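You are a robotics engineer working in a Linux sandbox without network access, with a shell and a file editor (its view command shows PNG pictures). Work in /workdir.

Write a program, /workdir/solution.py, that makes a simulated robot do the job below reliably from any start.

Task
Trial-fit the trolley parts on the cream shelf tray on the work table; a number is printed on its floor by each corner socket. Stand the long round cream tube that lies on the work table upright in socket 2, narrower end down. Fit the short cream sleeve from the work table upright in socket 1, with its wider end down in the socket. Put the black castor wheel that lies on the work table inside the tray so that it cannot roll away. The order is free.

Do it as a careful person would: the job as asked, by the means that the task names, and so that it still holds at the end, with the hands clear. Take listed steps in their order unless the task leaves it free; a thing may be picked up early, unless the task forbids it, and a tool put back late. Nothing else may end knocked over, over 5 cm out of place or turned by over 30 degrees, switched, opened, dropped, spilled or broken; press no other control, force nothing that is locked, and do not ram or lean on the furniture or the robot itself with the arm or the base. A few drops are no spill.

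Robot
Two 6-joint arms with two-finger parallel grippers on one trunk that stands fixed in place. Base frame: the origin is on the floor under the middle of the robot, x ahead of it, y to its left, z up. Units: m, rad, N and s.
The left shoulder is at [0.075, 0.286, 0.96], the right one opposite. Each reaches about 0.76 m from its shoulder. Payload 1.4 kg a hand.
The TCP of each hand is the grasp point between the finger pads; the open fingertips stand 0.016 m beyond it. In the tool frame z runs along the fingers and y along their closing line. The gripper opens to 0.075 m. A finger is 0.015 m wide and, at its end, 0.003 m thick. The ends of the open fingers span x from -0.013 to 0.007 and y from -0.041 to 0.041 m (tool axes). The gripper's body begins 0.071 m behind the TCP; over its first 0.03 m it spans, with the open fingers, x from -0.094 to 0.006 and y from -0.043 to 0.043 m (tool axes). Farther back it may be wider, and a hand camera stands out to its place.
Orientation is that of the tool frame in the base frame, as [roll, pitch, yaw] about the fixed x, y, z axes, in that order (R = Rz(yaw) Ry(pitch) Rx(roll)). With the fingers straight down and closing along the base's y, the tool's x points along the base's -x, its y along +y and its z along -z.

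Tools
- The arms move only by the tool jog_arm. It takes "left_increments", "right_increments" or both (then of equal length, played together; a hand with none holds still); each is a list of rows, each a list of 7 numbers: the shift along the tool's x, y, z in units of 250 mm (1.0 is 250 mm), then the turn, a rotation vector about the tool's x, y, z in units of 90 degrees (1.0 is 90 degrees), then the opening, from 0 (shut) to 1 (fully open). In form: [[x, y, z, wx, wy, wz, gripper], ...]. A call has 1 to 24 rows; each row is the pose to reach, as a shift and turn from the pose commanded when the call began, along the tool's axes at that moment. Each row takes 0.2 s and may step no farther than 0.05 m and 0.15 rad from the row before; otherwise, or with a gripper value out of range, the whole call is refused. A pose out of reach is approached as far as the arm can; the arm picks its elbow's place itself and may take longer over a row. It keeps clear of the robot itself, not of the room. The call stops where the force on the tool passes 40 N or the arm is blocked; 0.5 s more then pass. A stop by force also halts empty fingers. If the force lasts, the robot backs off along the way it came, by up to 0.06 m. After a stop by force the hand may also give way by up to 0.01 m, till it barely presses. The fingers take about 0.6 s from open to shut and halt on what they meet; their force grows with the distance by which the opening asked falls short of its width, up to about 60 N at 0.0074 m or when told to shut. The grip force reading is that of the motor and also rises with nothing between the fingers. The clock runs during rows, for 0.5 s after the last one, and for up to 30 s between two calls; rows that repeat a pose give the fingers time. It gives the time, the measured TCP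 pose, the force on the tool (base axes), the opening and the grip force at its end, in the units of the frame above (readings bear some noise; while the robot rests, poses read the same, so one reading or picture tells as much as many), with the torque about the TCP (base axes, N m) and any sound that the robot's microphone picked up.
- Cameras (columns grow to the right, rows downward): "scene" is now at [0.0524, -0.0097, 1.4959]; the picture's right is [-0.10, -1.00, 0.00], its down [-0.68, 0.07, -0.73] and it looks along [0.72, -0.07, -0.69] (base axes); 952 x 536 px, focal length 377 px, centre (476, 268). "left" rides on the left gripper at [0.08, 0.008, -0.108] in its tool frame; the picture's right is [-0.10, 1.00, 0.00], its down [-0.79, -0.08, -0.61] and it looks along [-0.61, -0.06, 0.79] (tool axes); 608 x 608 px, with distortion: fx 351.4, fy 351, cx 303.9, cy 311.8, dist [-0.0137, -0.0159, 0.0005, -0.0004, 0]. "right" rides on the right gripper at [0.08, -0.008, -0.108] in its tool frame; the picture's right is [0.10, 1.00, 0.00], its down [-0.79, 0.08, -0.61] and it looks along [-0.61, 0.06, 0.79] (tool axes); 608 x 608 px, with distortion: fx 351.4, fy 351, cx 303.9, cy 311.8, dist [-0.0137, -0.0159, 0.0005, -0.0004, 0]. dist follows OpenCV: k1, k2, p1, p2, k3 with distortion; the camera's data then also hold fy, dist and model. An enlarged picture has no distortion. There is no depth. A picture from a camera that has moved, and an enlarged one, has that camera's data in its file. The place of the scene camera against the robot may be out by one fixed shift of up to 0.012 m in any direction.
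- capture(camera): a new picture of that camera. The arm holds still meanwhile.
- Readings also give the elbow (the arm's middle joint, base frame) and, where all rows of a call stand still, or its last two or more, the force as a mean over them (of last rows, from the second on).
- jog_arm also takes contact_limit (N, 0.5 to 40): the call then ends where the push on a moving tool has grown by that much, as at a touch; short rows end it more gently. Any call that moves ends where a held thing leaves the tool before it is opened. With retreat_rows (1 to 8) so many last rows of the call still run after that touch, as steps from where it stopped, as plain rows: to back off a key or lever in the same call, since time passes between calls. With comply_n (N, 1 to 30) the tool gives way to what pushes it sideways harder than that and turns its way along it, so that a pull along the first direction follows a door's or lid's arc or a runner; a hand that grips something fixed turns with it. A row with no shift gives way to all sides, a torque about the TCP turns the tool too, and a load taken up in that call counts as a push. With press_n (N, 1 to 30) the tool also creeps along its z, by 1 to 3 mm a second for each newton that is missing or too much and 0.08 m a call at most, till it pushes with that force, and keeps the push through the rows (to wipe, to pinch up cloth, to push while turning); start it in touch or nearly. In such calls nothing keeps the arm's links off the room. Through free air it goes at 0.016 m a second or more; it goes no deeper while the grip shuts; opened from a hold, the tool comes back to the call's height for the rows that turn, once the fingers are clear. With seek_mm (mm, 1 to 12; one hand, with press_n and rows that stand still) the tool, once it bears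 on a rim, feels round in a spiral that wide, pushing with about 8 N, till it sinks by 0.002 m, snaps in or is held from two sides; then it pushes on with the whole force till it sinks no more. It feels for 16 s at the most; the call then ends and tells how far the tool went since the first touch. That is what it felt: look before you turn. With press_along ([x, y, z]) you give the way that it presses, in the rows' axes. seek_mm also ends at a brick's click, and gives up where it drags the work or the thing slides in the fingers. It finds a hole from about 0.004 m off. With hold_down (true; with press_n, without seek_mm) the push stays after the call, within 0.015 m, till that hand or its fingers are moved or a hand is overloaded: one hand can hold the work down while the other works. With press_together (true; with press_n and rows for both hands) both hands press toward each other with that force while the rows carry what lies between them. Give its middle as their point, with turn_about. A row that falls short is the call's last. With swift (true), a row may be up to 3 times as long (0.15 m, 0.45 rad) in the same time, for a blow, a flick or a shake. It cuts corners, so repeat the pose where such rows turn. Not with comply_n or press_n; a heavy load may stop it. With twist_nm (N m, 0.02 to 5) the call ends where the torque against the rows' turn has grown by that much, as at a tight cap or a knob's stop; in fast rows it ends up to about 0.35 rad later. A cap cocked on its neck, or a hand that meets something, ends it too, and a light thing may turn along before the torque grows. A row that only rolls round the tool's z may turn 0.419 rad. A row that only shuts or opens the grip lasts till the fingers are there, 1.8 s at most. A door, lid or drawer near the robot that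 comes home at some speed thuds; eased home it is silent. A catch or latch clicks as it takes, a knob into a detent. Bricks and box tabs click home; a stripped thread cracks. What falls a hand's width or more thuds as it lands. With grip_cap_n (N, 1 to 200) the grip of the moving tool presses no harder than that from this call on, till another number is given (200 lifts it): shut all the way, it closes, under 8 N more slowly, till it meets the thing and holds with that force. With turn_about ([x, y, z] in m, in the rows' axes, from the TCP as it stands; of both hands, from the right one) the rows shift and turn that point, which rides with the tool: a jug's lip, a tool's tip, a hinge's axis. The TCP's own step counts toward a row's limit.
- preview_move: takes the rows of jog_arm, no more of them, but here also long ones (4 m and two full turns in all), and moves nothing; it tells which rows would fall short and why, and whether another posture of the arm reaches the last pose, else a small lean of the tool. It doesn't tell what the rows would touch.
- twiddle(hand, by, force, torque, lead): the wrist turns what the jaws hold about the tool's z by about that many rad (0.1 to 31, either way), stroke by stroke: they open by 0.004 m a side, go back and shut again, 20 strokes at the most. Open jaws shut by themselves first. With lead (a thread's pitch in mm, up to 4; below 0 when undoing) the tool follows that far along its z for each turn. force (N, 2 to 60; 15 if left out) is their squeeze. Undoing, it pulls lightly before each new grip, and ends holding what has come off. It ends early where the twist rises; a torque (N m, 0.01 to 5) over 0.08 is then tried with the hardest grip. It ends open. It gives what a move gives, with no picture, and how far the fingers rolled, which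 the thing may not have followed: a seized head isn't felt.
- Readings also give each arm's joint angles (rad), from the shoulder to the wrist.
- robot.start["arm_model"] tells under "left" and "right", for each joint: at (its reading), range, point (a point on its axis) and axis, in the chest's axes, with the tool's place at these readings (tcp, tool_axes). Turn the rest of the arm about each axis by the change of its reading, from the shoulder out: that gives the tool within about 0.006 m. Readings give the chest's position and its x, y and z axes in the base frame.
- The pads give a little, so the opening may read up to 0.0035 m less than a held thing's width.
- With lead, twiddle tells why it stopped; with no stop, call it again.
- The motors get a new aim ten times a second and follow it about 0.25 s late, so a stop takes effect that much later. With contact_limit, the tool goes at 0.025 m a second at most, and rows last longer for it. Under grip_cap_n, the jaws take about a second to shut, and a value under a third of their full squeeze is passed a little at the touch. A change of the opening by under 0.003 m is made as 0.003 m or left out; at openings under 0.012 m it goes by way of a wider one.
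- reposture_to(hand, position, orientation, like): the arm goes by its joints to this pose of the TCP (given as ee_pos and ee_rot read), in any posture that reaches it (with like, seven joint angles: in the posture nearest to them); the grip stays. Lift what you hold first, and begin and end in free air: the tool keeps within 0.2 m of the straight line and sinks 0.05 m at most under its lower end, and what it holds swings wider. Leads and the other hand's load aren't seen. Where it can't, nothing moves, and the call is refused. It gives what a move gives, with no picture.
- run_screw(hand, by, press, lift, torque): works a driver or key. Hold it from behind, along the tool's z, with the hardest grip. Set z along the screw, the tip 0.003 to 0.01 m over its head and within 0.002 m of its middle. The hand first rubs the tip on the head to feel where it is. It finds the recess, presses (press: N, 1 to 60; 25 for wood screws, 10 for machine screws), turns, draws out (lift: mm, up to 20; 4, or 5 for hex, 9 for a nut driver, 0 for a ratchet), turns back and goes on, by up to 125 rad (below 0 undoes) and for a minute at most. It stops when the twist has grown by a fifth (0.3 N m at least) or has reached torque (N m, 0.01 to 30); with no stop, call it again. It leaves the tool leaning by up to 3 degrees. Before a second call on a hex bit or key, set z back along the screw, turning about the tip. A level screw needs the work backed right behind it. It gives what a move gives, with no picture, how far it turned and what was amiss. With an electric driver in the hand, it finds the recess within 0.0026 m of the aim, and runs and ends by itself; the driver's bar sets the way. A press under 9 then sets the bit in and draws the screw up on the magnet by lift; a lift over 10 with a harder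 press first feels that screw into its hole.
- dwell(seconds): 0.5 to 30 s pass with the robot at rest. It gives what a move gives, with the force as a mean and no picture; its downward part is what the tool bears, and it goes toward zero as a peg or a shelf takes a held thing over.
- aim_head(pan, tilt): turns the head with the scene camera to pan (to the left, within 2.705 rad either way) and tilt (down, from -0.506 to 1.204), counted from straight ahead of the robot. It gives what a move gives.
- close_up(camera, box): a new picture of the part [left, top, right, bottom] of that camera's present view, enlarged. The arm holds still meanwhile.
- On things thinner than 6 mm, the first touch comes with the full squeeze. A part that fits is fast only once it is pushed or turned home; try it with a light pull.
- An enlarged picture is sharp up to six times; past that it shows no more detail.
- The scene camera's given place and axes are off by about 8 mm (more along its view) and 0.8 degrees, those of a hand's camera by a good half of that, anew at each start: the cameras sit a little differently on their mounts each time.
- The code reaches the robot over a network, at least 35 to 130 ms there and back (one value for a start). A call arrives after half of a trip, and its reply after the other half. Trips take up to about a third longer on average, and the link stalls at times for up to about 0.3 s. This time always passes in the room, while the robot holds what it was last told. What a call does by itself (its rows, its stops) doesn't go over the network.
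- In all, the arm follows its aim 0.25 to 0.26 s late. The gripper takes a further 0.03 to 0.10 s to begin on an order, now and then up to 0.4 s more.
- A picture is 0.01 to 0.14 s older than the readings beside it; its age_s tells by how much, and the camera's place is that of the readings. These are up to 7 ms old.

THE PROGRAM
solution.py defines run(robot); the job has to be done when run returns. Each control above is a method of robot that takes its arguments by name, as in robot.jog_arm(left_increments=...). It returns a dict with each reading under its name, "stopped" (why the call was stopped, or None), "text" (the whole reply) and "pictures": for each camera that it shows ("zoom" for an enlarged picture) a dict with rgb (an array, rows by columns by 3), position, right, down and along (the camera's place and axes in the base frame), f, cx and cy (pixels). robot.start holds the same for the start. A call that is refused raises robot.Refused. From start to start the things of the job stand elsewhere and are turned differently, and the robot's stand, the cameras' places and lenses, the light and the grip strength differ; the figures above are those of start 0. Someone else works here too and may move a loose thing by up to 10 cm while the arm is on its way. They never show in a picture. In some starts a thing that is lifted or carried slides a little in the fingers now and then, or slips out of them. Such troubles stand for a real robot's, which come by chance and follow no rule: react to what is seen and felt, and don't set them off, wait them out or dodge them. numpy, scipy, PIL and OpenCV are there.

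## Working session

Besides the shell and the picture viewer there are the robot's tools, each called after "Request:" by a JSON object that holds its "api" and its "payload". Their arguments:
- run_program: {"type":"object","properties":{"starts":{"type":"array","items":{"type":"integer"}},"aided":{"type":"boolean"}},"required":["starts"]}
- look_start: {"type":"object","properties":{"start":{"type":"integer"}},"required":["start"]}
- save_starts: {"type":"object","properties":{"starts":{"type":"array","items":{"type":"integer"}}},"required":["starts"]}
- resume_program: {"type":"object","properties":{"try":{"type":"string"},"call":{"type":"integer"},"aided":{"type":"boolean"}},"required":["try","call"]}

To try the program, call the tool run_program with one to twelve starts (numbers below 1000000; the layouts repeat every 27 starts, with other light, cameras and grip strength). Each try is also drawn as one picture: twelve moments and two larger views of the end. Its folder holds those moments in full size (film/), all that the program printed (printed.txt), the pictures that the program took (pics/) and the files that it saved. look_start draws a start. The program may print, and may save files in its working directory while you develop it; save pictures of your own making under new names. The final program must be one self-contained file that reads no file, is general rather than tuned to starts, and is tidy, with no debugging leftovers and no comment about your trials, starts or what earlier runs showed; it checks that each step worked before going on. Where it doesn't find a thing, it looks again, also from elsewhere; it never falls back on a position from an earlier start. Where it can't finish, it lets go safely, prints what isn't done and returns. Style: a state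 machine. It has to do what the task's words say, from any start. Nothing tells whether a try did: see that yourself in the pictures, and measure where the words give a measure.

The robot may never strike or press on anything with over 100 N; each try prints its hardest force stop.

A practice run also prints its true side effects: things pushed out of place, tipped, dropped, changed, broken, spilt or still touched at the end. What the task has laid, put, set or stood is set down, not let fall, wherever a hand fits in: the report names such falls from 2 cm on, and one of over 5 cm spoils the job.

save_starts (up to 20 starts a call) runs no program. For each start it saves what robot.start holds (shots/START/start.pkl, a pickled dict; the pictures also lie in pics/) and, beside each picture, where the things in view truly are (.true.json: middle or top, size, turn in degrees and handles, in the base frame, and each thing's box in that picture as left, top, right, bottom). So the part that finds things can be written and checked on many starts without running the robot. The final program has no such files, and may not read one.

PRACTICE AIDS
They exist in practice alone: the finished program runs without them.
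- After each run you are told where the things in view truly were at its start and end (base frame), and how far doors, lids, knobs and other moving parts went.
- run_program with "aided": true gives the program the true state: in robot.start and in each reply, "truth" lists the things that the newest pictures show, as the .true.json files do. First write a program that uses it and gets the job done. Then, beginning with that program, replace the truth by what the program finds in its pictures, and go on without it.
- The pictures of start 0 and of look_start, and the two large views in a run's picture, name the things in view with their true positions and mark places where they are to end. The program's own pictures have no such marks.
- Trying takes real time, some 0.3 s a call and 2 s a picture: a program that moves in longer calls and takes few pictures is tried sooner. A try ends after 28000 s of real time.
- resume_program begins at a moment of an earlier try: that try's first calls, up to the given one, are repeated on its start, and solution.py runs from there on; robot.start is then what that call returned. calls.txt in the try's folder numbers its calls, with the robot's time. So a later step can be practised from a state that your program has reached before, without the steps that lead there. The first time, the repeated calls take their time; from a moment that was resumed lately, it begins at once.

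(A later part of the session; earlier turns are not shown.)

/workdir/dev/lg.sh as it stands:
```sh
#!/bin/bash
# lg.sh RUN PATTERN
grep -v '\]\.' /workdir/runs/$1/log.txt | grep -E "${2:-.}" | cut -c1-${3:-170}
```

Request:
{"api": "run_program", "payload": {"starts": [61,67,85,105,99,107,98,68], "aided": true}}

```text
start 61: the program ran to its end; ended at 513 s after 299 calls; force stops 0; side effects: none; picture: runs/030_start61/film.png
truly, at the start (base frame, m): trolley post middle [0.452, -0.471, 0.777], turned -124.0 degrees; shelf tray socket number 2 top [0.8, 0.175, 0.785], turned 91.0 degrees; castor middle [0.296, -0.485, 0.768], turned 140.0 degrees; shelf tray top [0.553, 0.005, 0.771], turned 91.0 degrees; short sleeve middle [0.449, 0.259, 0.787], turned 3.0 degrees; shelf tray socket number 1 top [0.806, -0.155, 0.785], turned 91.0 degrees; castor wheel middle [0.273, -0.502, 0.799], turned to 57.9 degrees (shut 0.0, open 360.0); castor swivel middle [0.274, -0.5, 0.784], turned to -8.3 degrees (shut 0.0, open 360.0); castor wheel middle [0.262, -0.509, 0.778], turned to 58.6 degrees (shut 0.0, open 360.0); shelf tray middle [0.553, 0.005, 0.783], turned 91.0 degrees
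truly, at the end (base frame, m): trolley post middle [0.784, 0.186, 0.955], turned -47.0 degrees; shelf tray socket number 2 top [0.784, 0.186, 0.785], turned 92.0 degrees; castor middle [0.454, -0.046, 0.792], turned 144.0 degrees; shelf tray top [0.541, 0.011, 0.771], turned 92.0 degrees; short sleeve middle [0.798, -0.144, 0.811], turned -23.0 degrees; shelf tray socket number 1 top [0.798, -0.144, 0.785], turned 92.0 degrees
truly, parts that move: castor wheel turns from 0 (shut) to 360 (open) degrees: 57.9 at the start, 57.9 to 58.6 on the way, 57.9 at the end; castor swivel turns from 0 (shut) to 360 (open) degrees: -8.3 at the start, -8.3 to -8.1 on the way, -8.1 at the end; castor wheel turns from 0 (shut) to 360 (open) degrees: 58.9 at the start, 57.9 to 58.9 on the way, 57.9 at the end; castor wheel turns from 0 (shut) to 360 (open) degrees: 58.5 at the start, 57.9 to 58.5 on the way, 57.9 at the end; castor wheel turns from 0 (shut) to 360 (open) degrees: 58.5 at the start, 57.9 to 58.5 on the way, 57.9 at the end; castor wheel turns from 0 (shut) to 360 (open) degrees: 58.5 at the start, 57.9 to 58.5 on the way, 57.9 at the end; castor wheel turns from 0 (shut) to 360 (open) degrees: 58.5 at the start, 57.9 to 58.5 on the way, 57.9 at the end; castor wheel turns from 0 (shut) to 360 (open) degrees: 58.5 at the start, 57.9 to 58.5 on the way, 57.9 at the end
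All three parts are in place.

start 67: the program ran to its end; ended at 694 s after 419 calls; force stops 0; side effects: none; picture: runs/030_start67/film.png
truly, at the start (base frame, m): trolley post middle [0.402, -0.321, 0.777], turned -124.0 degrees; castor middle [0.246, -0.335, 0.768], turned 140.0 degrees; shelf tray top [0.555, 0.034, 0.771], turned 91.0 degrees; short sleeve middle [0.463, 0.339, 0.787], turned -26.0 degrees; shelf tray socket number 1 top [0.807, -0.129, 0.785], turned 91.0 degrees; castor wheel middle [0.223, -0.352, 0.799], turned to 57.9 degrees (shut 0.0, open 360.0); castor swivel middle [0.224, -0.35, 0.784], turned to -8.3 degrees (shut 0.0, open 360.0); castor wheel middle [0.213, -0.359, 0.778], turned to 58.6 degrees (shut 0.0, open 360.0); shelf tray middle [0.555, 0.034, 0.783], turned 91.0 degrees
truly, at the end (base frame, m): trolley post middle [0.79, 0.22, 0.955], turned -24.0 degrees; shelf tray socket number 2 top [0.79, 0.22, 0.785], turned 93.0 degrees; castor middle [0.464, -0.007, 0.792], turned 137.0 degrees; shelf tray top [0.548, 0.044, 0.771], turned 93.0 degrees; short sleeve middle [0.805, -0.11, 0.811], turned -58.0 degrees; shelf tray socket number 1 top [0.805, -0.11, 0.785], turned 93.0 degrees
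truly, parts that move: castor wheel turns from 0 (shut) to 360 (open) degrees: 57.9 at the start, 57.9 to 58.6 on the way, 57.9 at the end; castor swivel turns from 0 (shut) to 360 (open) degrees: -8.3 at the start, -8.3 to -8.2 on the way, -8.2 at the end; castor wheel turns from 0 (shut) to 360 (open) degrees: 59.8 at the start, 58.1 to 59.8 on the way, 58.1 at the end; castor wheel turns from 0 (shut) to 360 (open) degrees: 59.8 at the start, 58.1 to 59.8 on the way, 58.1 at the end; castor wheel turns from 0 (shut) to 360 (open) degrees: 59.8 at the start, 58.1 to 59.8 on the way, 58.1 at the end; castor wheel turns from 0 (shut) to 360 (open) degrees: 59.8 at the start, 58.1 to 59.8 on the way, 58.1 at the end; castor wheel turns from 0 (shut) to 360 (open) degrees: 59.8 at the start, 58.1 to 59.8 on the way, 58.1 at the end; castor wheel turns from 0 (shut) to 360 (open) degrees: 59.8 at the start, 58.1 to 59.8 on the way, 58.1 at the end
line_up: the short sleeve doesn't sit right in the fingers
All three parts are in place.

start 85: the program ran to its end; ended at 572 s after 327 calls; force stops 0; side effects: none; picture: runs/030_start85/film.png
truly, at the start (base frame, m): trolley post middle [0.552, -0.321, 0.777], turned -124.0 degrees; shelf tray socket number 2 top [0.552, -0.123, 0.785], turned -68.0 degrees; shelf tray top [0.72, 0.125, 0.771], turned -68.0 degrees; short sleeve middle [0.342, 0.265, 0.787], turned -152.0 degrees; castor wheel middle [0.373, -0.352, 0.799], turned to 57.9 degrees (shut 0.0, open 360.0); castor wheel middle [0.363, -0.359, 0.778], turned to 58.6 degrees (shut 0.0, open 360.0); castor swivel middle [0.374, -0.35, 0.784], turned to -8.3 degrees (shut 0.0, open 360.0)
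truly, at the end (base frame, m): trolley post middle [0.553, -0.124, 0.955], turned 7.0 degrees; shelf tray socket number 2 top [0.553, -0.124, 0.785], turned -67.0 degrees; castor middle [0.617, 0.059, 0.792], turned 173.0 degrees; shelf tray top [0.72, 0.124, 0.771], turned -67.0 degrees; short sleeve middle [0.425, 0.18, 0.811], turned -111.0 degrees; shelf tray socket number 1 top [0.425, 0.18, 0.785], turned -67.0 degrees
truly, parts that move: castor wheel turns from 0 (shut) to 360 (open) degrees: 57.9 at the start, 57.9 to 58.6 on the way, 57.9 at the end; castor swivel turns from 0 (shut) to 360 (open) degrees: -8.3 at the start, -11.5 to 13.5 on the way, 13.5 at the end; castor wheel turns from 0 (shut) to 360 (open) degrees: 58.5 at the start, 57.9 to 58.5 on the way, 57.9 at the end; castor wheel turns from 0 (shut) to 360 (open) degrees: 10.7 at the start, 10.7 to 90.2 on the way, 90.2 at the end; castor wheel turns from 0 (shut) to 360 (open) degrees: 10.7 at the start, 10.7 to 87.1 on the way, 87.1 at the end; castor wheel turns from 0 (shut) to 360 (open) degrees: 115 at the start, 10.8 to 115 on the way, 10.8 at the end; castor wheel turns from 0 (shut) to 360 (open) degrees: 109.6 at the start, 10.9 to 109.6 on the way, 10.9 at the end; castor wheel turns from 0 (shut) to 360 (open) degrees: 10.9 at the start, 10.9 to 123.2 on the way, 11.1 at the end
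pick: the castor wheel left the fingers
pick: the long tube left the fingers
set_down: the long tube left the fingers
pick: the long tube left the fingers
pick: the long tube left the fingers
All three parts are in place.

start 105: the program ran to its end; ended at 545 s after 327 calls; force stops 0; side effects: none; picture: runs/030_start105/film.png
truly, at the start (base frame, m): trolley post middle [0.652, -0.013, 0.777], turned -79.0 degrees; shelf tray socket number 2 top [0.617, 0.641, 0.785], turned 125.0 degrees; castor middle [0.552, -0.133, 0.768], turned -175.0 degrees; shelf tray top [0.506, 0.363, 0.771], turned 125.0 degrees; short sleeve middle [0.158, 0.519, 0.787], turned 129.0 degrees; shelf tray socket number 1 top [0.805, 0.37, 0.785], turned 125.0 degrees; castor wheel middle [0.548, -0.162, 0.799], turned to 57.9 degrees (shut 0.0, open 360.0); castor wheel middle [0.545, -0.174, 0.778], turned to 58.6 degrees (shut 0.0, open 360.0); castor swivel middle [0.547, -0.159, 0.784], turned to -8.3 degrees (shut 0.0, open 360.0); shelf tray middle [0.506, 0.363, 0.783], turned 125.0 degrees
truly, at the end (base frame, m): trolley post middle [0.617, 0.62, 0.955], turned 45.0 degrees; shelf tray socket number 2 top [0.617, 0.62, 0.785], turned 123.0 degrees; castor middle [0.436, 0.238, 0.792], turned 175.0 degrees; shelf tray top [0.5, 0.344, 0.771], turned 123.0 degrees; short sleeve middle [0.799, 0.344, 0.811], turned 135.0 degrees; shelf tray socket number 1 top [0.799, 0.344, 0.785], turned 123.0 degrees
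truly, parts that move: castor wheel turns from 0 (shut) to 360 (open) degrees: 57.9 at the start, 57.9 to 58.6 on the way, 58.6 at the end; castor swivel turns from 0 (shut) to 360 (open) degrees: -8.3 at the start, -8.3 to -6.4 on the way, -6.4 at the end; castor wheel turns from 0 (shut) to 360 (open) degrees: 59.1 at the start, 57.9 to 59.1 on the way, 57.9 at the end; castor wheel turns from 0 (shut) to 360 (open) degrees: 58.3 at the start, 57.9 to 58.3 on the way, 57.9 at the end; castor wheel turns from 0 (shut) to 360 (open) degrees: 58.3 at the start, 57.9 to 58.3 on the way, 57.9 at the end; castor wheel turns from 0 (shut) to 360 (open) degrees: 58.3 at the start, 57.9 to 58.3 on the way, 57.9 at the end; castor wheel turns from 0 (shut) to 360 (open) degrees: 58.3 at the start, 57.9 to 58.3 on the way, 57.9 at the end; castor wheel turns from 0 (shut) to 360 (open) degrees: 58.3 at the start, 57.9 to 58.3 on the way, 57.9 at the end
All three parts are in place.

start 99: the program ran to its end; ended at 609 s after 357 calls; force stops 0; side effects: none; picture: runs/030_start99/film.png
truly, at the start (base frame, m): trolley post middle [0.452, -0.371, 0.777], turned -124.0 degrees; castor middle [0.296, -0.385, 0.768], turned 140.0 degrees; shelf tray top [0.532, 0.027, 0.771], turned 82.0 degrees; short sleeve middle [0.46, 0.314, 0.787], turned -174.0 degrees; shelf tray socket number 1 top [0.758, -0.17, 0.785], turned 82.0 degrees; castor wheel middle [0.273, -0.402, 0.799], turned to 57.9 degrees (shut 0.0, open 360.0); castor swivel middle [0.274, -0.4, 0.784], turned to -8.3 degrees (shut 0.0, open 360.0); castor wheel middle [0.263, -0.409, 0.778], turned to 58.6 degrees (shut 0.0, open 360.0); shelf tray middle [0.532, 0.027, 0.783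], turned 82.0 degrees
truly, at the end (base frame, m): trolley post middle [0.809, 0.174, 0.955], turned -38.0 degrees; shelf tray socket number 2 top [0.809, 0.174, 0.785], turned 83.0 degrees; castor middle [0.428, 0.044, 0.792], turned -174.0 degrees; shelf tray top [0.541, 0.039, 0.771], turned 83.0 degrees; short sleeve middle [0.77, -0.154, 0.811], turned 105.0 degrees; shelf tray socket number 1 top [0.77, -0.154, 0.785], turned 83.0 degrees
truly, parts that move: castor wheel turns from 0 (shut) to 360 (open) degrees: 57.9 at the start, 57.9 to 58.6 on the way, 57.9 at the end; castor swivel turns from 0 (shut) to 360 (open) degrees: -8.3 at the start, -8.5 to -8.3 on the way, -8.5 at the end; castor wheel turns from 0 (shut) to 360 (open) degrees: 58.8 at the start, 57.9 to 58.8 on the way, 57.9 at the end; castor wheel turns from 0 (shut) to 360 (open) degrees: 58.7 at the start, 57.9 to 58.7 on the way, 57.9 at the end; castor wheel turns from 0 (shut) to 360 (open) degrees: 58.7 at the start, 57.9 to 58.7 on the way, 57.9 at the end; castor wheel turns from 0 (shut) to 360 (open) degrees: 58.7 at the start, 57.9 to 58.7 on the way, 57.9 at the end; castor wheel turns from 0 (shut) to 360 (open) degrees: 58.7 at the start, 57.9 to 58.7 on the way, 57.9 at the end; castor wheel turns from 0 (shut) to 360 (open) degrees: 58.7 at the start, 57.9 to 58.7 on the way, 57.9 at the end
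pick: the short sleeve isn't where it was seen
All three parts are in place.

start 107: the program ran to its end; ended at 620 s after 399 calls; force stops 0; side effects: none; picture: runs/030_start107/film.png
truly, at the start (base frame, m): trolley post middle [0.452, -0.271, 0.777], turned -124.0 degrees; shelf tray socket number 2 top [0.797, 0.207, 0.785], turned 78.0 degrees; castor middle [0.296, -0.285, 0.768], turned 140.0 degrees; shelf tray top [0.518, 0.098, 0.771], turned 78.0 degrees; short sleeve middle [0.243, 0.399, 0.787], turned 135.0 degrees; shelf tray socket number 1 top [0.728, -0.116, 0.785], turned 78.0 degrees; castor wheel middle [0.273, -0.302, 0.799], turned to 57.9 degrees (shut 0.0, open 360.0); castor wheel middle [0.263, -0.309, 0.778], turned to 58.6 degrees (shut 0.0, open 360.0); castor swivel middle [0.274, -0.3, 0.784], turned to -8.3 degrees (shut 0.0, open 360.0); shelf tray middle [0.518, 0.098, 0.783], turned 78.0 degrees
truly, at the end (base frame, m): trolley post middle [0.787, 0.227, 0.955], turned 74.0 degrees; shelf tray socket number 2 top [0.787, 0.227, 0.785], turned 79.0 degrees; castor middle [0.328, 0.064, 0.78], turned -159.0 degrees; shelf tray top [0.51, 0.114, 0.771], turned 79.0 degrees; short sleeve middle [0.723, -0.097, 0.811], turned -53.0 degrees; shelf tray socket number 1 top [0.723, -0.097, 0.785], turned 79.0 degrees
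truly, parts that move: castor wheel turns from 0 (shut) to 360 (open) degrees: 57.9 at the start, 57.9 to 58.6 on the way, 57.9 at the end; castor swivel turns from 0 (shut) to 360 (open) degrees: -8.3 at the start, -8.6 to -0.9 on the way, -0.9 at the end; castor wheel turns from 0 (shut) to 360 (open) degrees: 58.7 at the start, 58 to 58.7 on the way, 58 at the end; castor wheel turns from 0 (shut) to 360 (open) degrees: 58.7 at the start, 58.7 to 62 on the way, 62 at the end; castor wheel turns from 0 (shut) to 360 (open) degrees: 103.6 at the start, 103.6 to 144.6 on the way, 144.6 at the end; castor wheel turns from 0 (shut) to 360 (open) degrees: 105.7 at the start, 105.7 to 146.8 on the way, 105.7 at the end; castor wheel turns from 0 (shut) to 360 (open) degrees: 131 at the start, 131 to 133.8 on the way, 133.8 at the end; castor wheel turns from 0 (shut) to 360 (open) degrees: 191.3 at the start, 191.3 to 194.2 on the way, 194.2 at the end
set_down: the castor wheel left the fingers
All three parts are in place.

start 98: the program ran to its end; ended at 432 s after 254 calls; force stops 0; side effects: none; picture: runs/030_start98/film.png
truly, at the start (base frame, m): trolley post middle [0.452, -0.571, 0.777], turned -124.0 degrees; shelf tray socket number 2 top [0.431, 0.175, 0.785], turned 175.0 degrees; castor middle [0.296, -0.585, 0.768], turned 140.0 degrees; shelf tray top [0.574, -0.088, 0.771], turned 175.0 degrees; short sleeve middle [0.313, 0.173, 0.787], turned -44.0 degrees; shelf tray middle [0.574, -0.088, 0.783], turned 175.0 degrees; castor wheel middle [0.273, -0.602, 0.799], turned to 57.9 degrees (shut 0.0, open 360.0); castor swivel middle [0.274, -0.6, 0.784], turned to -8.3 degrees (shut 0.0, open 360.0); castor wheel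 middle [0.262, -0.609, 0.778], turned to 58.6 degrees (shut 0.0, open 360.0)
truly, at the end (base frame, m): trolley post middle [0.43, 0.173, 0.955], turned 78.0 degrees; shelf tray socket number 2 top [0.43, 0.173, 0.785], turned 175.0 degrees; castor middle [0.565, -0.197, 0.792], turned 130.0 degrees; shelf tray top [0.57, -0.092, 0.771], turned 175.0 degrees; short sleeve middle [0.759, 0.141, 0.811], turned -8.0 degrees; shelf tray socket number 1 top [0.759, 0.141, 0.785], turned 175.0 degrees
truly, parts that move: castor wheel turns from 0 (shut) to 360 (open) degrees: 57.9 at the start, 57.9 to 58.6 on the way, 57.9 at the end; castor swivel turns from 0 (shut) to 360 (open) degrees: -8.3 at the start, -8.3 to -8.2 on the way, -8.2 at the end; castor wheel turns from 0 (shut) to 360 (open) degrees: 58.6 at the start, 57.9 to 58.6 on the way, 57.9 at the end; castor wheel turns from 0 (shut) to 360 (open) degrees: 58.6 at the start, 57.9 to 58.6 on the way, 57.9 at the end; castor wheel turns from 0 (shut) to 360 (open) degrees: 58.5 at the start, 57.8 to 58.5 on the way, 57.8 at the end; castor wheel turns from 0 (shut) to 360 (open) degrees: 58.5 at the start, 57.8 to 58.5 on the way, 57.8 at the end; castor wheel turns from 0 (shut) to 360 (open) degrees: 58.5 at the start, 57.8 to 58.5 on the way, 57.8 at the end; castor wheel turns from 0 (shut) to 360 (open) degrees: 58.5 at the start, 57.8 to 58.5 on the way, 57.8 at the end
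All three parts are in place.

start 68: the program ran to its end; ended at 365 s after 216 calls; force stops 0; side effects: none; picture: runs/030_start68/film.png
truly, at the start (base frame, m): trolley post middle [0.602, -0.271, 0.777], turned -124.0 degrees; shelf tray socket number 2 top [0.502, -0.033, 0.785], turned -95.0 degrees; shelf tray top [0.765, 0.11, 0.771], turned -95.0 degrees; short sleeve middle [0.61, 0.434, 0.787], turned -46.0 degrees; castor wheel middle [0.423, -0.302, 0.799], turned to 57.9 degrees (shut 0.0, open 360.0); castor wheel middle [0.413, -0.309, 0.778], turned to 58.6 degrees (shut 0.0, open 360.0); castor swivel middle [0.424, -0.3, 0.784], turned to -8.3 degrees (shut 0.0, open 360.0)
truly, at the end (base frame, m): trolley post middle [0.504, -0.032, 0.955], turned 26.0 degrees; shelf tray socket number 2 top [0.504, -0.032, 0.785], turned -95.0 degrees; castor middle [0.648, 0.05, 0.792], turned 130.0 degrees; shelf tray top [0.768, 0.11, 0.771], turned -95.0 degrees; short sleeve middle [0.534, 0.297, 0.811], turned -65.0 degrees; shelf tray socket number 1 top [0.534, 0.297, 0.785], turned -95.0 degrees
truly, parts that move: castor wheel turns from 0 (shut) to 360 (open) degrees: 57.9 at the start, 57.9 to 58.6 on the way, 57.9 at the end; castor swivel turns from 0 (shut) to 360 (open) degrees: -8.3 at the start, -8.3 to -7.6 on the way, -7.6 at the end; castor wheel turns from 0 (shut) to 360 (open) degrees: 58.1 at the start, 57.9 to 58.1 on the way, 57.9 at the end; castor wheel turns from 0 (shut) to 360 (open) degrees: 57.9 at the start, 57.9 to 57.9 on the way, 57.9 at the end; castor wheel turns from 0 (shut) to 360 (open) degrees: 57.9 at the start, 57.9 to 57.9 on the way, 57.9 at the end; castor wheel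 turns from 0 (shut) to 360 (open) degrees: 57.9 at the start, 57.9 to 57.9 on the way, 57.9 at the end; castor wheel turns from 0 (shut) to 360 (open) degrees: 57.9 at the start, 57.9 to 57.9 on the way, 57.9 at the end; castor wheel turns from 0 (shut) to 360 (open) degrees: 57.9 at the start, 57.9 to 57.9 on the way, 57.9 at the end
pick: the short sleeve isn't where it was seen
All three parts are in place.
```

```bash
cd /workdir; dev/lg.sh 030_start85 'move |TROUBLE|held|castor wheel \[|post \[|== (SET|PICK|CARRY)' 200; echo; dev/lg.sh 030_start107 'move |TROUBLE|castor wheel \[|release|above|down' 200 | head -30; echo;  dev/lg.sh 030_start67 'move |TROUBLE|hold |miss rtz|held' 200 | head -50
```

```text
[15]    castor wheel [382.2, -347.8, 788.8] q 0.71 lean 26.7 head 31.0 err [14.2, 7.2, -0.2] None  
[15]    trolley post [562.0, -311.5, 779.4] q 0.81 lean 90.4 head -33.5 err [10.0, 9.5, 2.4] 90  [-141.9, -102.7, -24.3]
[15] move castor wheel PICK right [0.   0.   0.79 0.8  1.  ] [600.0, 35.0, 792.0] [7.2, -26.1, -30.4] False
[15] == PICK
[28] TEXT stopped in row 8 (right hand): the held thing left the tool; the commanded pose is now the measured one
[28] TROUBLE the castor wheel left the fingers
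[44]    castor wheel [386.7, -281.1, 790.3] q 0.9 lean 0.6 head 150.6 err [7.7, 9.9, 9.3] None  
[44]    trolley post [646.4, -313.3, 778.1] q 0.81 lean 90.3 head -6.7 err [11.4, 9.7, 0.1] 90  [-84.7, -178.4, -26.1]
[44] move castor wheel PICK right [0.   0.   0.79 0.8  1.  ] [600.0, 35.0, 792.0] [0.8, -0.2, -150.6] False
[44] == PICK
[60] == SET_DOWN
[85]    castor wheel [608.2, 33.8, 794.2] q 0.68 lean 3.2 head -127.6 err [9.2, 9.8, 2.2] None DONE 
[85]    trolley post [646.2, -313.2, 778.3] q 0.8 lean 90.3 head -6.7 err [11.2, 9.8, 0.3] 90  [-84.5, -178.2, -25.9]
[85] move short sleeve PICK left [0.05 0.01 0.61 0.   1.  ] [433.0, 188.8, 785.0] [0.1, -0.2, -48.8] True
[85] == PICK
[99]   held (0.77, [26.1, 0.2, 47.5], [0.0, -0.4, -0.0]) 0.0251
[99] == CARRY_TO_SOCKET
[103]   held (0.76, [25.9, 0.1, 47.9], [-0.0, 0.3, 0.0]) 0.0251
[106]   held (0.69, [26.0, 0.1, 47.9], [-0.1, 0.1, 0.1]) 0.0251
[109]   held (0.72, [26.2, -0.0, 47.7], [0.1, -0.2, -0.1]) 0.0251
[132]    castor wheel [608.7, 33.6, 792.9] q 0.71 lean 2.2 head -125.1 err [10.7, 9.6, 0.9] None DONE 
[132]    trolley post [646.1, -313.1, 778.4] q 0.8 lean 90.3 head -6.7 err [11.1, 9.9, 0.4] 90  [-84.5, -178.1, -25.8]
[132] move long tube PICK right [0.15 0.   2.09 0.2  0.  ] [460.0, -280.0, 777.5] [-0.2, -0.2, -83.3] False
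[132] == PICK
[145] TEXT stopped in row 7 (right hand): the held thing left the tool; the commanded pose is now the measured one
[145] TROUBLE the long tube left the fingers
[159]    castor wheel [609.6, 33.6, 791.8] q 0.72 lean 2.1 head -124.1 err [11.6, 9.6, -0.2] None DONE 
[159]    trolley post [640.1, -315.0, 776.8] q 0.82 lean 90.1 head -7.1 err [12.1, 9.0, -1.2] 90  [-90.4, -179.0, -27.8]
[159] move long tube PICK right [0.08 0.   2.09 0.5  0.  ] [460.0, -280.0, 777.5] [-0.1, -0.1, -82.9] False
[159] == PICK
[174]   held (0.82, [72.9, 1.1, -37.5], [0.3, 0.4, 0.5]) 0.0337
[174] == SET_DOWN
[175] TEXT stopped in row 19 (right hand): the held thing left the tool; the commanded pose is now the measured one
[175] TROUBLE the long tube left the fingers
[188]    castor wheel [608.3, 33.8, 794.0] q 0.68 lean 3.3 head -127.9 err [10.3, 9.8, 2.0] None DONE 
[188]    trolley post [556.7, -376.4, 778.9] q 0.81 lean 90.3 head -51.6 err [11.7, 8.6, 0.9] 90  [-110.6, -128.1, -25.1]
[188] move long tube PICK right [0.15 0.   2.09 0.2  0.  ] [460.0, -245.0, 777.5] [-0.3, -0.1, -38.4] False
[188] == PICK
[199] TEXT stopped in row 8 (right hand): the held thing left the tool; the commanded pose is now the measured one
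[199] TROUBLE the long tube left the fingers
[213]    castor wheel [609.8, 33.9, 792.0] q 0.7 lean 3.2 head -129.2 err [11.8, 9.9, 0.0] None DONE 
[213]    trolley post [542.4, -374.3, 779.5] q 0.81 lean 90.4 head -52.3 err [10.4, 8.7, 1.5] 90  [-123.2, -124.6, -24.3]
[213] move long tube PICK right [0.08 0.   1.83 0.5  0.  ] [425.0, -245.0, 777.5] [-0.4, -0.1, -37.7] False
[213] == PICK
[227]   held (0.72, [75.5, 0.5, -20.2], [0.1, 1.0, 0.3]) 0.034
[227] == SET_DOWN
[229]   held (0.73, [74.1, 0.6, -24.1], [-0.0, 3.0, 0.0]) 0.0337
[251]    castor wheel [610.0, 33.7, 791.2] q 0.71 lean 2.1 head -116.9 err [12.0, 9.7, -0.8] None DONE 
[251]    trolley post [426.0, -410.8, 776.3] q 0.8 lean 90.0 head -90.4 err [13.0, 6.2, -1.7] 90  [-134.6, -125.7, -28.6]
[251] move long tube PICK right [0.06 0.   1.15 0.   1.  ] [561.8, -115.1, 785.0] [-69.6, -69.1, 69.5] True
[251] == PICK
[263] TEXT stopped in row 5 (right hand): the held thing left the tool; the commanded pose is now the measured one
[263] TROUBLE the long tube left the fingers
[277]    castor wheel [608.3, 33.8, 794.0] q 0.68 lean 3.3 head -127.8 err [10.3, 9.8, 2.0] None DONE 
[277]    trolley post [417.6, -408.4, 777.3] q 0.8 lean 90.2 head -91.1 err [12.6, 6.6, -0.7] 90  [-140.7, -123.3, -27.2]
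[277] move long tube PICK right [0.06 0.   1.15 0.   1.  ] [561.8, -115.1, 785.0] [-70.2, -68.9, 70.0] True
[277] == PICK
[291]   held (0.88, [58.7, 0.2, 27.3], [-0.1, 3.7, 0.3]) 0.0337
[291] == CARRY_TO_SOCKET
[296]   held (0.83, [62.0, 0.2, 26.8], [0.1, 3.4, -0.4]) 0.0337
[299]   held (0.77, [65.6, 0.1, 27.6], [0.0, 1.1, -0.2]) 0.0337
[302]   held (0.79, [65.5, 0.2, 27.6], [0.0, 0.5, -0.0]) 0.0337
[327]    castor wheel [609.4, 32.5, 791.9] q 0.69 lean 3.1 head -128.4 err [11.4, 9.5, -0.1] None DONE 
[327]    trolley post [561.0, -115.7, 955.0] q 0.96 lean 0.4 head 168.8 err [8.0, 8.3, -0.0] 0 DONE [-0.9, 0.2, -20.0]

[15]    castor wheel [267.2, -308.1, 788.6] q 0.71 lean 26.1 head 32.6 err [-0.8, -3.1, -0.4] None  
[15] move castor wheel PICK right [0.   0.   0.26 0.   1.  ] [355.0, 70.0, 792.0] [7.4, -25.4, -32.0] False
[26] TROUBLE the castor wheel left the fingers
[77]    castor wheel [342.1, -130.0, 786.3] q 0.54 lean 85.5 head -104.5 err [-6.9, -10.0, 0.3] None  
[77] move castor wheel PICK right [0.   0.   0.26 0.   1.  ] [355.0, 70.0, 792.0] [0.0, 0.0, 14.5] False
[95]   above [6.3, 8.1, 27.0] [-0.3, -1.4, 3.5]
[100]   down [5.3, 6.4, 2.1] [1.5, 0.5, 2.2]
[101]   release castor wheel ([0.363, 0.064, 0.797], [-0.71, 0.71, 0.0])
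[103]   released ([0.363, 0.063, 0.797], [-0.71, 0.71, 0.0])
[121]    castor wheel [366.5, 54.0, 795.4] q 0.58 lean 91.1 head -45.8 err [3.5, -9.0, -1.6] None DONE 
[121] move short sleeve SLIDE_TRAY right [0.05 0.01 0.61 0.   1.  ] [459.0, 92.0, 805.0] [-0.0, -0.0, 8.6] False
[154]    castor wheel [320.5, 47.0, 795.3] q 0.57 lean 91.1 head -46.8 err [3.5, -8.0, -1.7] None DONE 
[154] move short sleeve PICK left [0.05 0.01 0.61 0.   1.  ] [425.0, 140.0, 770.5] [0.1, -0.4, -43.0] False
[170]   above [4.6, -4.0, 20.4] [-0.2, -0.7, 1.5]
[175]   down [12.5, -7.4, 3.5] [-0.4, 1.1, -0.7]
[176]   release short sleeve ([0.438, 0.137, 0.799], 3)
[178]   released ([0.438, 0.135, 0.798], 0)
[192]    castor wheel [330.4, 44.1, 794.5] q 0.57 lean 91.2 head -47.4 err [3.4, -8.9, -2.5] None DONE 
[192] move short sleeve PICK right [0.05 0.01 0.94 0.2  1.  ] [711.1, -85.4, 785.0] [0.1, -0.4, -16.4] True
[228]   release short sleeve ([0.717, -0.077, 0.811], 0)
[230]   released ([0.717, -0.077, 0.811], 0)
[243]    castor wheel [334.0, 42.9, 793.7] q 0.57 lean 91.2 head -47.0 err [4.0, -8.1, -3.3] None DONE 
[243] move long tube PICK right [0.06 0.   1.22 0.   1.  ] [250.0, -210.0, 777.5] [-0.1, -0.1, -41.5] False
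[256]   above [1.7, -0.5, 16.8] [-1.0, -1.2, 1.6]
[263]   down [1.2, 4.0, -2.2] [2.4, -2.2, -0.8]
[264]   release long tube ([0.3, -0.368, 0.777], 90)
[266]   released ([0.302, -0.367, 0.778], 90)
[279]    castor wheel [334.3, 43.0, 792.9] q 0.57 lean 91.2 head -47.0 err [4.3, -8.0, -4.1] None DONE 
[279] move long tube PICK left [0.08 0.   2.3  0.5  0.  ] [320.0, 385.0, 777.5] [-0.0, -0.1, 134.9] False
[299]   above [1.5, 1.6, 14.1] [0.2, 0.1, 1.4]

[17] move castor wheel PICK right [0.   0.   0.26 0.   1.  ] [425.0, -35.0, 792.0] [7.9, -25.2, -34.4] False
[55] move short sleeve SLIDE_TRAY left [0.05 0.01 0.61 0.   1.  ] [482.8, 39.3, 805.0] [-0.0, 0.0, -8.6] False
[82] move short sleeve PICK left [0.05 0.01 0.61 0.   1.  ] [425.0, 105.0, 770.5] [0.0, -0.1, -5.2] False
[93]   held (0.82, [30.6, -0.3, 46.3], [0.2, 0.3, -0.1]) 0.0248
[95]   held (0.73, [30.6, -0.4, 46.5], [0.4, 0.1, -0.3]) 0.0248
[126] move short sleeve PICK right [0.05 0.01 0.94 0.2  1.  ] [726.5, -162.1, 785.0] [0.0, -0.3, -12.4] True
[145]   held (0.71, [37.9, -0.4, 35.3], [-0.0, 0.5, 0.0]) 0.0248
[145]   hold [31.3, 21.2] [-4.8, -0.8, 31.6]
[150]   held (0.86, [38.6, -0.5, 34.3], [0.2, 0.3, -0.2]) 0.0248
[150]   miss rtz [16.0, 8.1, 30.0] [0.8, -3.0, 0.0] skew [1.0, -0.2, -1.3] [0.6, 0.3, 1.7]
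[153]   held (0.86, [38.5, -0.5, 34.4], [-0.0, 0.1, 0.1]) 0.0248
[153]   miss rtz [-2.3, -1.7, 19.2] [-0.1, 1.0, 0.0] skew [0.8, 0.1, -1.1] [0.5, 0.1, 1.0]
[156]   held (0.89, [38.7, -0.5, 34.1], [0.1, 0.6, -0.1]) 0.0248
[156]   miss rtz [-1.6, -1.4, 8.8] [-0.2, 1.1, 0.0] skew [0.9, 0.2, -1.2] [0.2, 0.4, 2.1]
[159]   held (0.85, [38.8, -0.5, 34.1], [0.1, 0.7, -0.1]) 0.0248
[159]   miss rtz [-2.5, -1.3, 7.8] [-0.2, 1.2, 0.0] skew [0.8, 0.1, -1.1] [-1.8, 0.0, 1.3]
[162]   held (0.79, [38.0, -0.5, 34.9], [-0.0, -0.8, -0.0]) 0.0248
[162]   miss rtz [-0.2, -1.5, 10.1] [0.2, -0.5, 0.0] skew [0.8, 0.2, -1.1] [-0.1, -0.2, 2.8]
[165]   held (0.83, [37.7, -0.5, 35.2], [-0.0, 0.5, 0.0]) 0.0248
[165]   miss rtz [-2.6, 0.1, 7.5] [0.0, -0.1, 0.0] skew [0.8, 0.1, -1.1] [-2.2, -0.4, 2.1]
[165]   hold [11.8, 21.2] [-3.8, -0.8, 31.8]
[171]   held (0.86, [36.1, -0.5, 37.3], [-0.0, -1.8, 0.0]) 0.0248
[171]   miss rtz [-8.0, 0.2, 21.9] [0.5, -1.8, 0.0] skew [0.8, 0.2, -1.1] [-1.1, 0.0, 1.0]
[174]   held (0.87, [36.2, -0.5, 37.1], [-0.1, 0.1, 0.1]) 0.0248
[174]   miss rtz [-2.0, -1.0, 8.5] [-0.1, -0.3, 0.0] skew [0.8, 0.0, -1.0] [-7.8, -1.6, 0.7]
[177]   held (0.86, [36.3, -0.5, 37.0], [-0.1, 0.3, 0.1]) 0.0248
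[177]   miss rtz [-1.7, -0.8, 10.4] [-0.1, 0.0, 0.0] skew [0.7, 0.2, -1.0] [-0.3, 0.6, 1.8]
[180]   held (0.85, [36.1, -0.4, 37.2], [-0.2, 0.3, 0.2]) 0.0248
[180]   miss rtz [-4.1, -0.3, 5.4] [0.0, 0.3, -0.0] skew [0.7, -0.4, -1.0] [-4.0, -0.9, 1.4]
[180]   hold [2.3, 21.1] [-4.1, -0.8, 31.9]
[180] TROUBLE the short sleeve doesn't sit right in the fingers
[184]   held (0.68, [35.8, -0.6, 37.6], [0.2, -0.6, -0.2]) 0.0252
[216] move short sleeve PICK right [0.05 0.01 0.94 0.2  1.  ] [733.1, -160.0, 785.0] [0.0, -0.4, -6.9] True
[237]   held (0.74, [42.7, -0.6, 33.1], [0.2, 6.1, -0.3]) 0.0248
[237]   hold [57.3, 22.6] [-6.5, -1.5, 33.6]
[241]   held (0.88, [42.8, -0.5, 32.9], [-0.0, -0.1, 0.1]) 0.0248
[241]   miss rtz [-4.2, 8.4, 46.6] [2.9, -7.0, 0.0] skew [1.2, 0.2, -1.7] [4.6, 0.8, 0.6]
[244]   held (0.84, [42.9, -0.6, 32.5], [0.1, -0.1, -0.1]) 0.0248
[244]   miss rtz [-2.0, 3.1, 19.7] [0.1, 2.5, -0.0] skew [0.9, 0.1, -1.3] [-0.3, -0.6, 1.5]
[247]   held (0.81, [42.9, -0.6, 32.6], [-0.1, 0.7, 0.1]) 0.0248
[247]   miss rtz [-1.9, -0.7, 8.4] [-0.6, 3.6, 0.0] skew [0.9, 0.2, -1.3] [0.1, 0.8, 1.7]
[250]   held (0.86, [42.8, -0.5, 32.8], [0.0, 0.6, -0.1]) 0.0248
[250]   miss rtz [-1.0, -1.4, 9.7] [-0.5, 3.0, 0.0] skew [0.9, 0.1, -1.3] [-7.7, -2.2, 2.2]
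[253]   held (0.8, [42.9, -0.5, 32.7], [0.0, 1.0, -0.0]) 0.0248
[253]   miss rtz [-1.5, -1.4, 8.8] [-0.6, 3.3, 0.0] skew [0.9, 0.1, -1.2] [-0.9, 0.3, 1.8]
[256]   held (0.83, [43.0, -0.5, 32.5], [-0.0, 0.8, 0.1]) 0.0248
[256]   miss rtz [-3.0, -1.4, 7.8] [-0.8, 3.7, 0.0] skew [0.9, 0.2, -1.2] [-0.4, -0.5, 2.1]
[259]   held (0.86, [42.9, -0.6, 32.7], [-0.0, 0.6, 0.0]) 0.0248
[259]   miss rtz [-2.2, -1.2, 8.6] [-0.9, 3.4, 0.0] skew [0.9, 0.2, -1.2] [0.8, -0.8, 0.8]
[259]   hold [34.1, 24.0] [-5.8, -1.3, 33.9]
```

View /workdir/runs/030_start107/film.png

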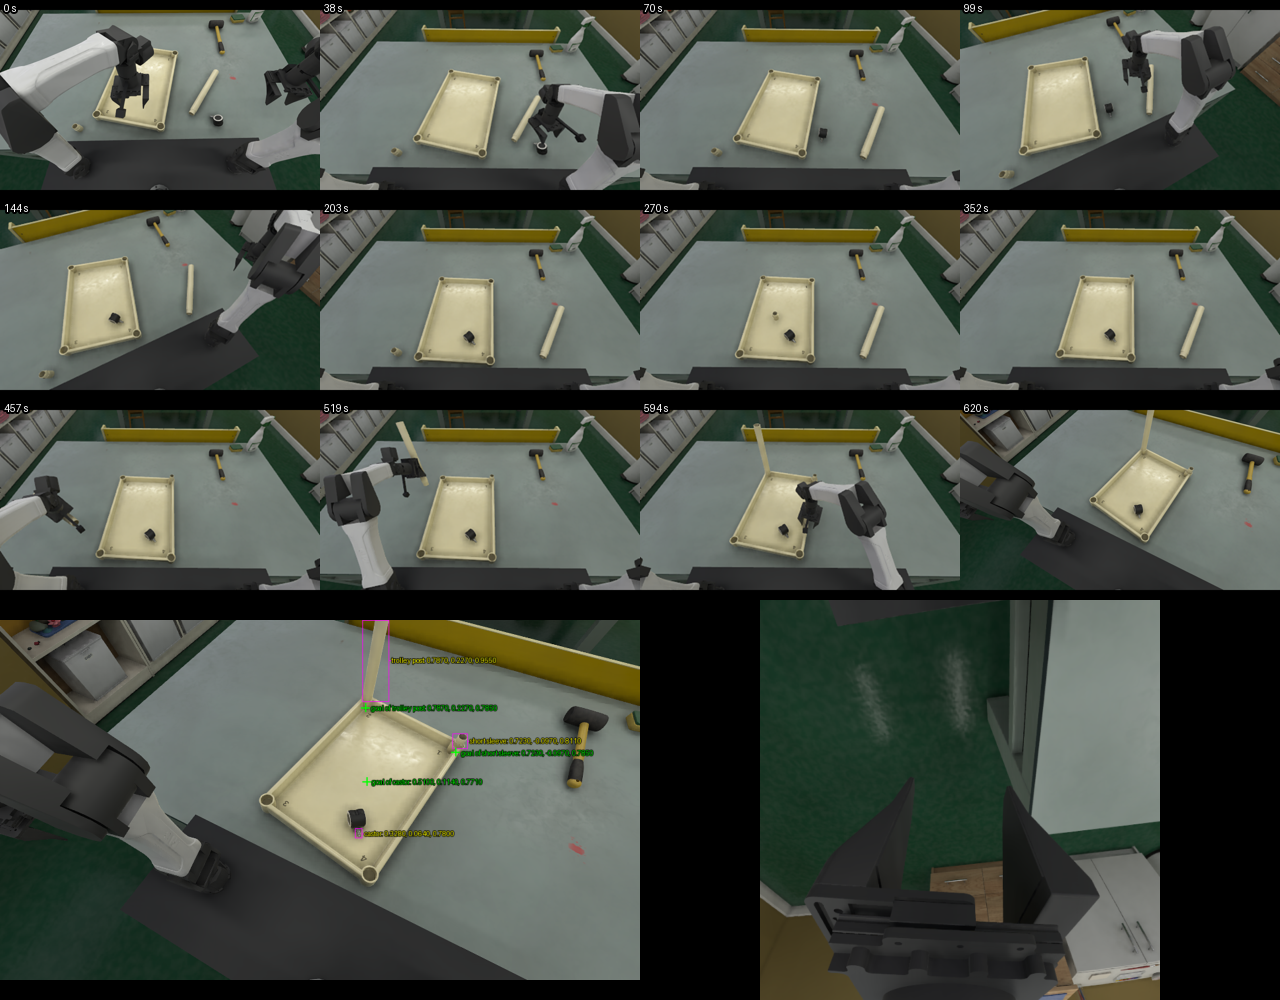

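```bash
cd /workdir; awk '/^\[(14[5-9]|1[5-8][0-9])\]/' runs/030_start67/log.txt | cut -c1-190 | head -90; dev/lg.sh 030_start67 'tray \[|slide' 200
```

```text
[145]   held (0.71, [37.9, -0.4, 35.3], [-0.0, 0.5, 0.0]) 0.0248
[145] == CARRY_TO_SOCKET
[145]   hold [31.3, 21.2] [-4.8, -0.8, 31.6]
[145]   spots [(158, 19), (148, 44), (129, 68), (151, 17), (157, 41), (153, 65)]
[146].    jog 24 [195.5, -114.9, 4.5] miss [-1.2, 3.2, 16.5] [-6.8, -2.6, 0.1]
[147].    jog 18 [95.8, -147.5, -2.9] miss [-0.2, 5.7, 15.0] [-17.1, -2.1, -1.8]
[148].    jog 4 [0.2, -5.7, -33.0] miss [1.1, 0.7, 6.1] [0.3, 0.8, 1.8]
[149].    jog 2 [-1.1, -0.7, -6.1] miss [-0.1, 0.4, -1.6] [0.6, 0.3, 1.7]
[150]   held (0.86, [38.6, -0.5, 34.3], [0.2, 0.3, -0.2]) 0.0248
[150]   sight Tray (0.89, [10.8, -6.7, -16.5], [0.1, 3.5, -0.2])
[150]   miss rtz [16.0, 8.1, 30.0] [0.8, -3.0, 0.0] skew [1.0, -0.2, -1.3] [0.6, 0.3, 1.7]
[150] == LINE_UP
[151].    jog 16 [-12.5, -10.5, -11.6] miss [-0.4, -2.0, 1.4] [0.5, 0.1, 1.0]
[153]   held (0.86, [38.5, -0.5, 34.4], [-0.0, 0.1, 0.1]) 0.0248
[153]   sight Tray (0.86, [-0.2, -0.4, 0.1], [0.1, 0.0, -0.2])
[153]   miss rtz [-2.3, -1.7, 19.2] [-0.1, 1.0, 0.0] skew [0.8, 0.1, -1.1] [0.5, 0.1, 1.0]
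[154].    jog 15 [0.2, 1.8, -10.2] miss [0.5, -0.3, -0.4] [0.2, 0.4, 2.1]
[156]   held (0.89, [38.7, -0.5, 34.1], [0.1, 0.6, -0.1]) 0.0248
[156]   sight Tray (0.81, [0.2, 1.1, 0.1], [0.1, 0.7, -0.1])
[156]   miss rtz [-1.6, -1.4, 8.8] [-0.2, 1.1, 0.0] skew [0.9, 0.2, -1.2] [0.2, 0.4, 2.1]
[157].    jog 16 [-0.6, 1.3, 0.2] miss [-0.3, -0.9, -1.2] [-1.8, 0.0, 1.3]
[159]   held (0.85, [38.8, -0.5, 34.1], [0.1, 0.7, -0.1]) 0.0248
[159]   sight Tray (0.81, [0.1, 0.5, -0.0], [0.2, 0.7, -0.2])
[159]   miss rtz [-2.5, -1.3, 7.8] [-0.2, 1.2, 0.0] skew [0.8, 0.1, -1.1] [-1.8, 0.0, 1.3]
[160].    jog 16 [0.2, 1.4, 1.2] miss [0.4, -0.6, 1.2] [-0.1, -0.2, 2.8]
[162]   held (0.79, [38.0, -0.5, 34.9], [-0.0, -0.8, -0.0]) 0.0248
[162]   sight Tray (0.83, [-0.0, 0.9, -0.4], [0.0, 0.5, -0.0])
[162]   miss rtz [-0.2, -1.5, 10.1] [0.2, -0.5, 0.0] skew [0.8, 0.2, -1.1] [-0.1, -0.2, 2.8]
[163].    jog 16 [-1.6, 1.2, -1.0] miss [-0.6, 0.1, -1.3] [-2.2, -0.4, 2.1]
[165]   held (0.83, [37.7, -0.5, 35.2], [-0.0, 0.5, 0.0]) 0.0248
[165]   sight Tray (0.79, [-0.3, 0.2, 0.0], [0.0, 0.7, -0.0])
[165]   miss rtz [-2.6, 0.1, 7.5] [0.0, -0.1, 0.0] skew [0.8, 0.1, -1.1] [-2.2, -0.4, 2.1]
[165]   hold [11.8, 21.2] [-3.8, -0.8, 31.8]
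[165] == ENTER
[166].    jog 21 [0.7, 0.1, -25.4] miss [6.2, 1.5, 15.5] [0.7, -0.3, 3.7]
[166]   entered rtz [6.3, 0.4, -2.3] (0.5, 5, [0.72, -0.17, 0.785]) [0.7, -0.3, 3.7]
[167].    jog 4 [0.0, 0.0, -8.0] miss [2.6, 1.0, 7.4] [-0.4, -1.1, 5.3]
[167].    lower [13.7, 0.6, 7.4]
[167]   entered rtz [10.0, 0.9, -2.8] (1.5, 6, [0.724, -0.168, 0.785]) [-0.4, -1.1, 5.3]
[168].    jog 4 [0.0, 0.0, 30.0] miss [-5.9, -1.9, -25.9] [-7.8, -1.6, -0.5]
[168] == LINE_UP
[169].    jog 18 [-2.9, -0.6, 17.0] miss [-1.1, -0.3, 3.6] [-1.1, 0.0, 1.0]
[171]   held (0.86, [36.1, -0.5, 37.3], [-0.0, -1.8, 0.0]) 0.0248
[171]   sight Tray (0.89, [-4.4, -0.6, 5.3], [0.1, 0.4, -0.1])
[171]   miss rtz [-8.0, 0.2, 21.9] [0.5, -1.8, 0.0] skew [0.8, 0.2, -1.1] [-1.1, 0.0, 1.0]
[172].    jog 15 [7.6, 1.5, -12.7] miss [-0.1, 0.3, -0.6] [-7.8, -1.6, 0.7]
[174]   held (0.87, [36.2, -0.5, 37.1], [-0.1, 0.1, 0.1]) 0.0248
[174]   sight Tray (0.81, [0.3, 1.2, -0.1], [0.1, 1.0, -0.1])
[174]   miss rtz [-2.0, -1.0, 8.5] [-0.1, -0.3, 0.0] skew [0.8, 0.0, -1.0] [-7.8, -1.6, 0.7]
[175].    jog 16 [0.1, 0.9, 0.5] miss [0.4, -0.6, 1.6] [-0.3, 0.6, 1.8]
[177]   held (0.86, [36.3, -0.5, 37.0], [-0.1, 0.3, 0.1]) 0.0248
[177]   sight Tray (0.82, [-0.0, 0.1, -0.2], [0.1, 0.6, -0.1])
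[177]   miss rtz [-1.7, -0.8, 10.4] [-0.1, 0.0, 0.0] skew [0.7, 0.2, -1.0] [-0.3, 0.6, 1.8]
[178].    jog 16 [-0.5, 0.7, -1.4] miss [-1.5, -0.8, -3.6] [-4.0, -0.9, 1.4]
[180]   held (0.85, [36.1, -0.4, 37.2], [-0.2, 0.3, 0.2]) 0.0248
[180]   sight Tray (0.8, [0.0, -0.1, -0.3], [0.1, 1.1, -0.1])
[180]   miss rtz [-4.1, -0.3, 5.4] [0.0, 0.3, -0.0] skew [0.7, -0.4, -1.0] [-4.0, -0.9, 1.4]
[180]   hold [2.3, 21.1] [-4.1, -0.8, 31.9]
[180] TROUBLE the short sleeve doesn't sit right in the fingers
[180] == RECOVER
[181].    jog 6 [-24.1, -4.8, 50.0] miss [1.5, 0.4, -15.7] [5.0, -0.1, -0.7]
[181] == SET_DOWN
[182].    jog 24 [-148.4, 208.0, 9.3] miss [-1.6, -1.5, -0.1] [5.9, 3.7, -0.4]
[183].    jog 15 [-120.4, 68.7, 0.4] miss [-2.1, -1.3, -0.6] [0.5, -1.1, -1.3]
[184]   held (0.68, [35.8, -0.6, 37.6], [0.2, -0.6, -0.2]) 0.0252
[185].    jog 13 [2.8, 1.5, -64.5] miss [1.6, 2.8, 16.0] [0.2, 0.3, 1.9]
[185]   above [1.6, 2.8, 31.0] [0.2, 0.3, 1.9]
[186].    jog 4 [0.0, 0.0, -8.0] miss [-0.5, -0.2, -0.9] [-0.1, 0.8, 1.4]
[186].    lower [38.0, 8.9, 0.0]
[187].    jog 4 [0.0, 0.0, -8.0] miss [0.5, 0.8, 0.7] [-0.4, 0.3, 0.9]
[187].    lower [38.0, 16.2, 0.7]
[188].    jog 4 [0.0, 0.0, -8.0] miss [-0.3, -0.4, -0.8] [-0.9, -0.1, 2.6]
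[188].    lower [38.0, 25.0, 0.0]
[189].    jog 4 [0.0, 0.0, -8.0] miss [0.4, 0.6, 0.9] [-0.5, -0.2, 2.2]
[189].    lower [38.0, 32.1, 0.9]
[17] tray [562.8, 39.3, 805.0] -87.9 0.85 {3: 0, 4: 1, 1: 2, 2: 3} from home [0.0, 0.0, 0.0] 0.0 true [0.555, 0.034, 0.771]
[55] tray [562.8, 39.3, 805.0] -87.9 0.86 {3: 0, 4: 1, 1: 2, 2: 3} from home [-0.0, 0.0, 0.0] 0.0 true [0.555, 0.034, 0.771]
[55] slide left [-80.0, 0.0, 0.0] [-0.0, 0.0, -8.6] at [302.8, 79.9, 798.0]
[82] tray [497.6, 31.1, 805.0] -96.7 0.85 {3: 0, 4: 1, 1: 2, 2: 3} from home [-65.2, -8.2, 0.0] -8.8 true [0.49, 0.027, 0.771]
[126] tray [497.6, 31.1, 805.0] -96.7 0.87 {3: 0, 4: 1, 1: 2, 2: 3} from home [-65.2, -8.2, 0.0] -8.8 true [0.49, 0.027, 0.771]
[216] tray [502.0, 30.6, 805.0] -96.1 0.86 {3: 0, 4: 1, 1: 2, 2: 3} from home [-60.8, -8.7, 0.0] -8.2 true [0.494, 0.027, 0.771]
[282] tray [505.6, 30.2, 805.0] -95.6 0.81 {3: 0, 4: 1, 1: 2, 2: 3} from home [-57.2, -9.1, 0.0] -7.7 true [0.498, 0.026, 0.771]
[282] slide right [-30.0, 0.0, 0.0] [0.0, 0.0, 0.0] at [389.2, -132.6, 798.0]
[308] tray [485.8, 37.8, 805.0] -95.1 0.78 {3: 0, 4: 1, 1: 2, 2: 3} from home [-77.0, -1.5, 0.0] -7.2 true [0.478, 0.034, 0.771]
[349] tray [485.8, 37.8, 805.0] -95.1 0.79 {3: 0, 4: 1, 1: 2, 2: 3} from home [-77.0, -1.5, 0.0] -7.2 true [0.478, 0.034, 0.771]
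[396] tray [487.9, 38.7, 805.0] -95.6 0.72 {3: 0, 4: 1, 1: 2, 2: 3} from home [-74.9, -0.6, 0.0] -7.6 true [0.48, 0.035, 0.771]
[396] slide right [74.9, 0.6, 0.0] [0.0, 0.0, 7.6] at [371.6, -124.1, 798.0]
[419] tray [555.1, 49.2, 805.0] -85.9 0.74 {3: 0, 4: 1, 1: 2, 2: 3} from home [-7.7, 9.9, 0.0] 2.0 true [0.548, 0.044, 0.771]
```

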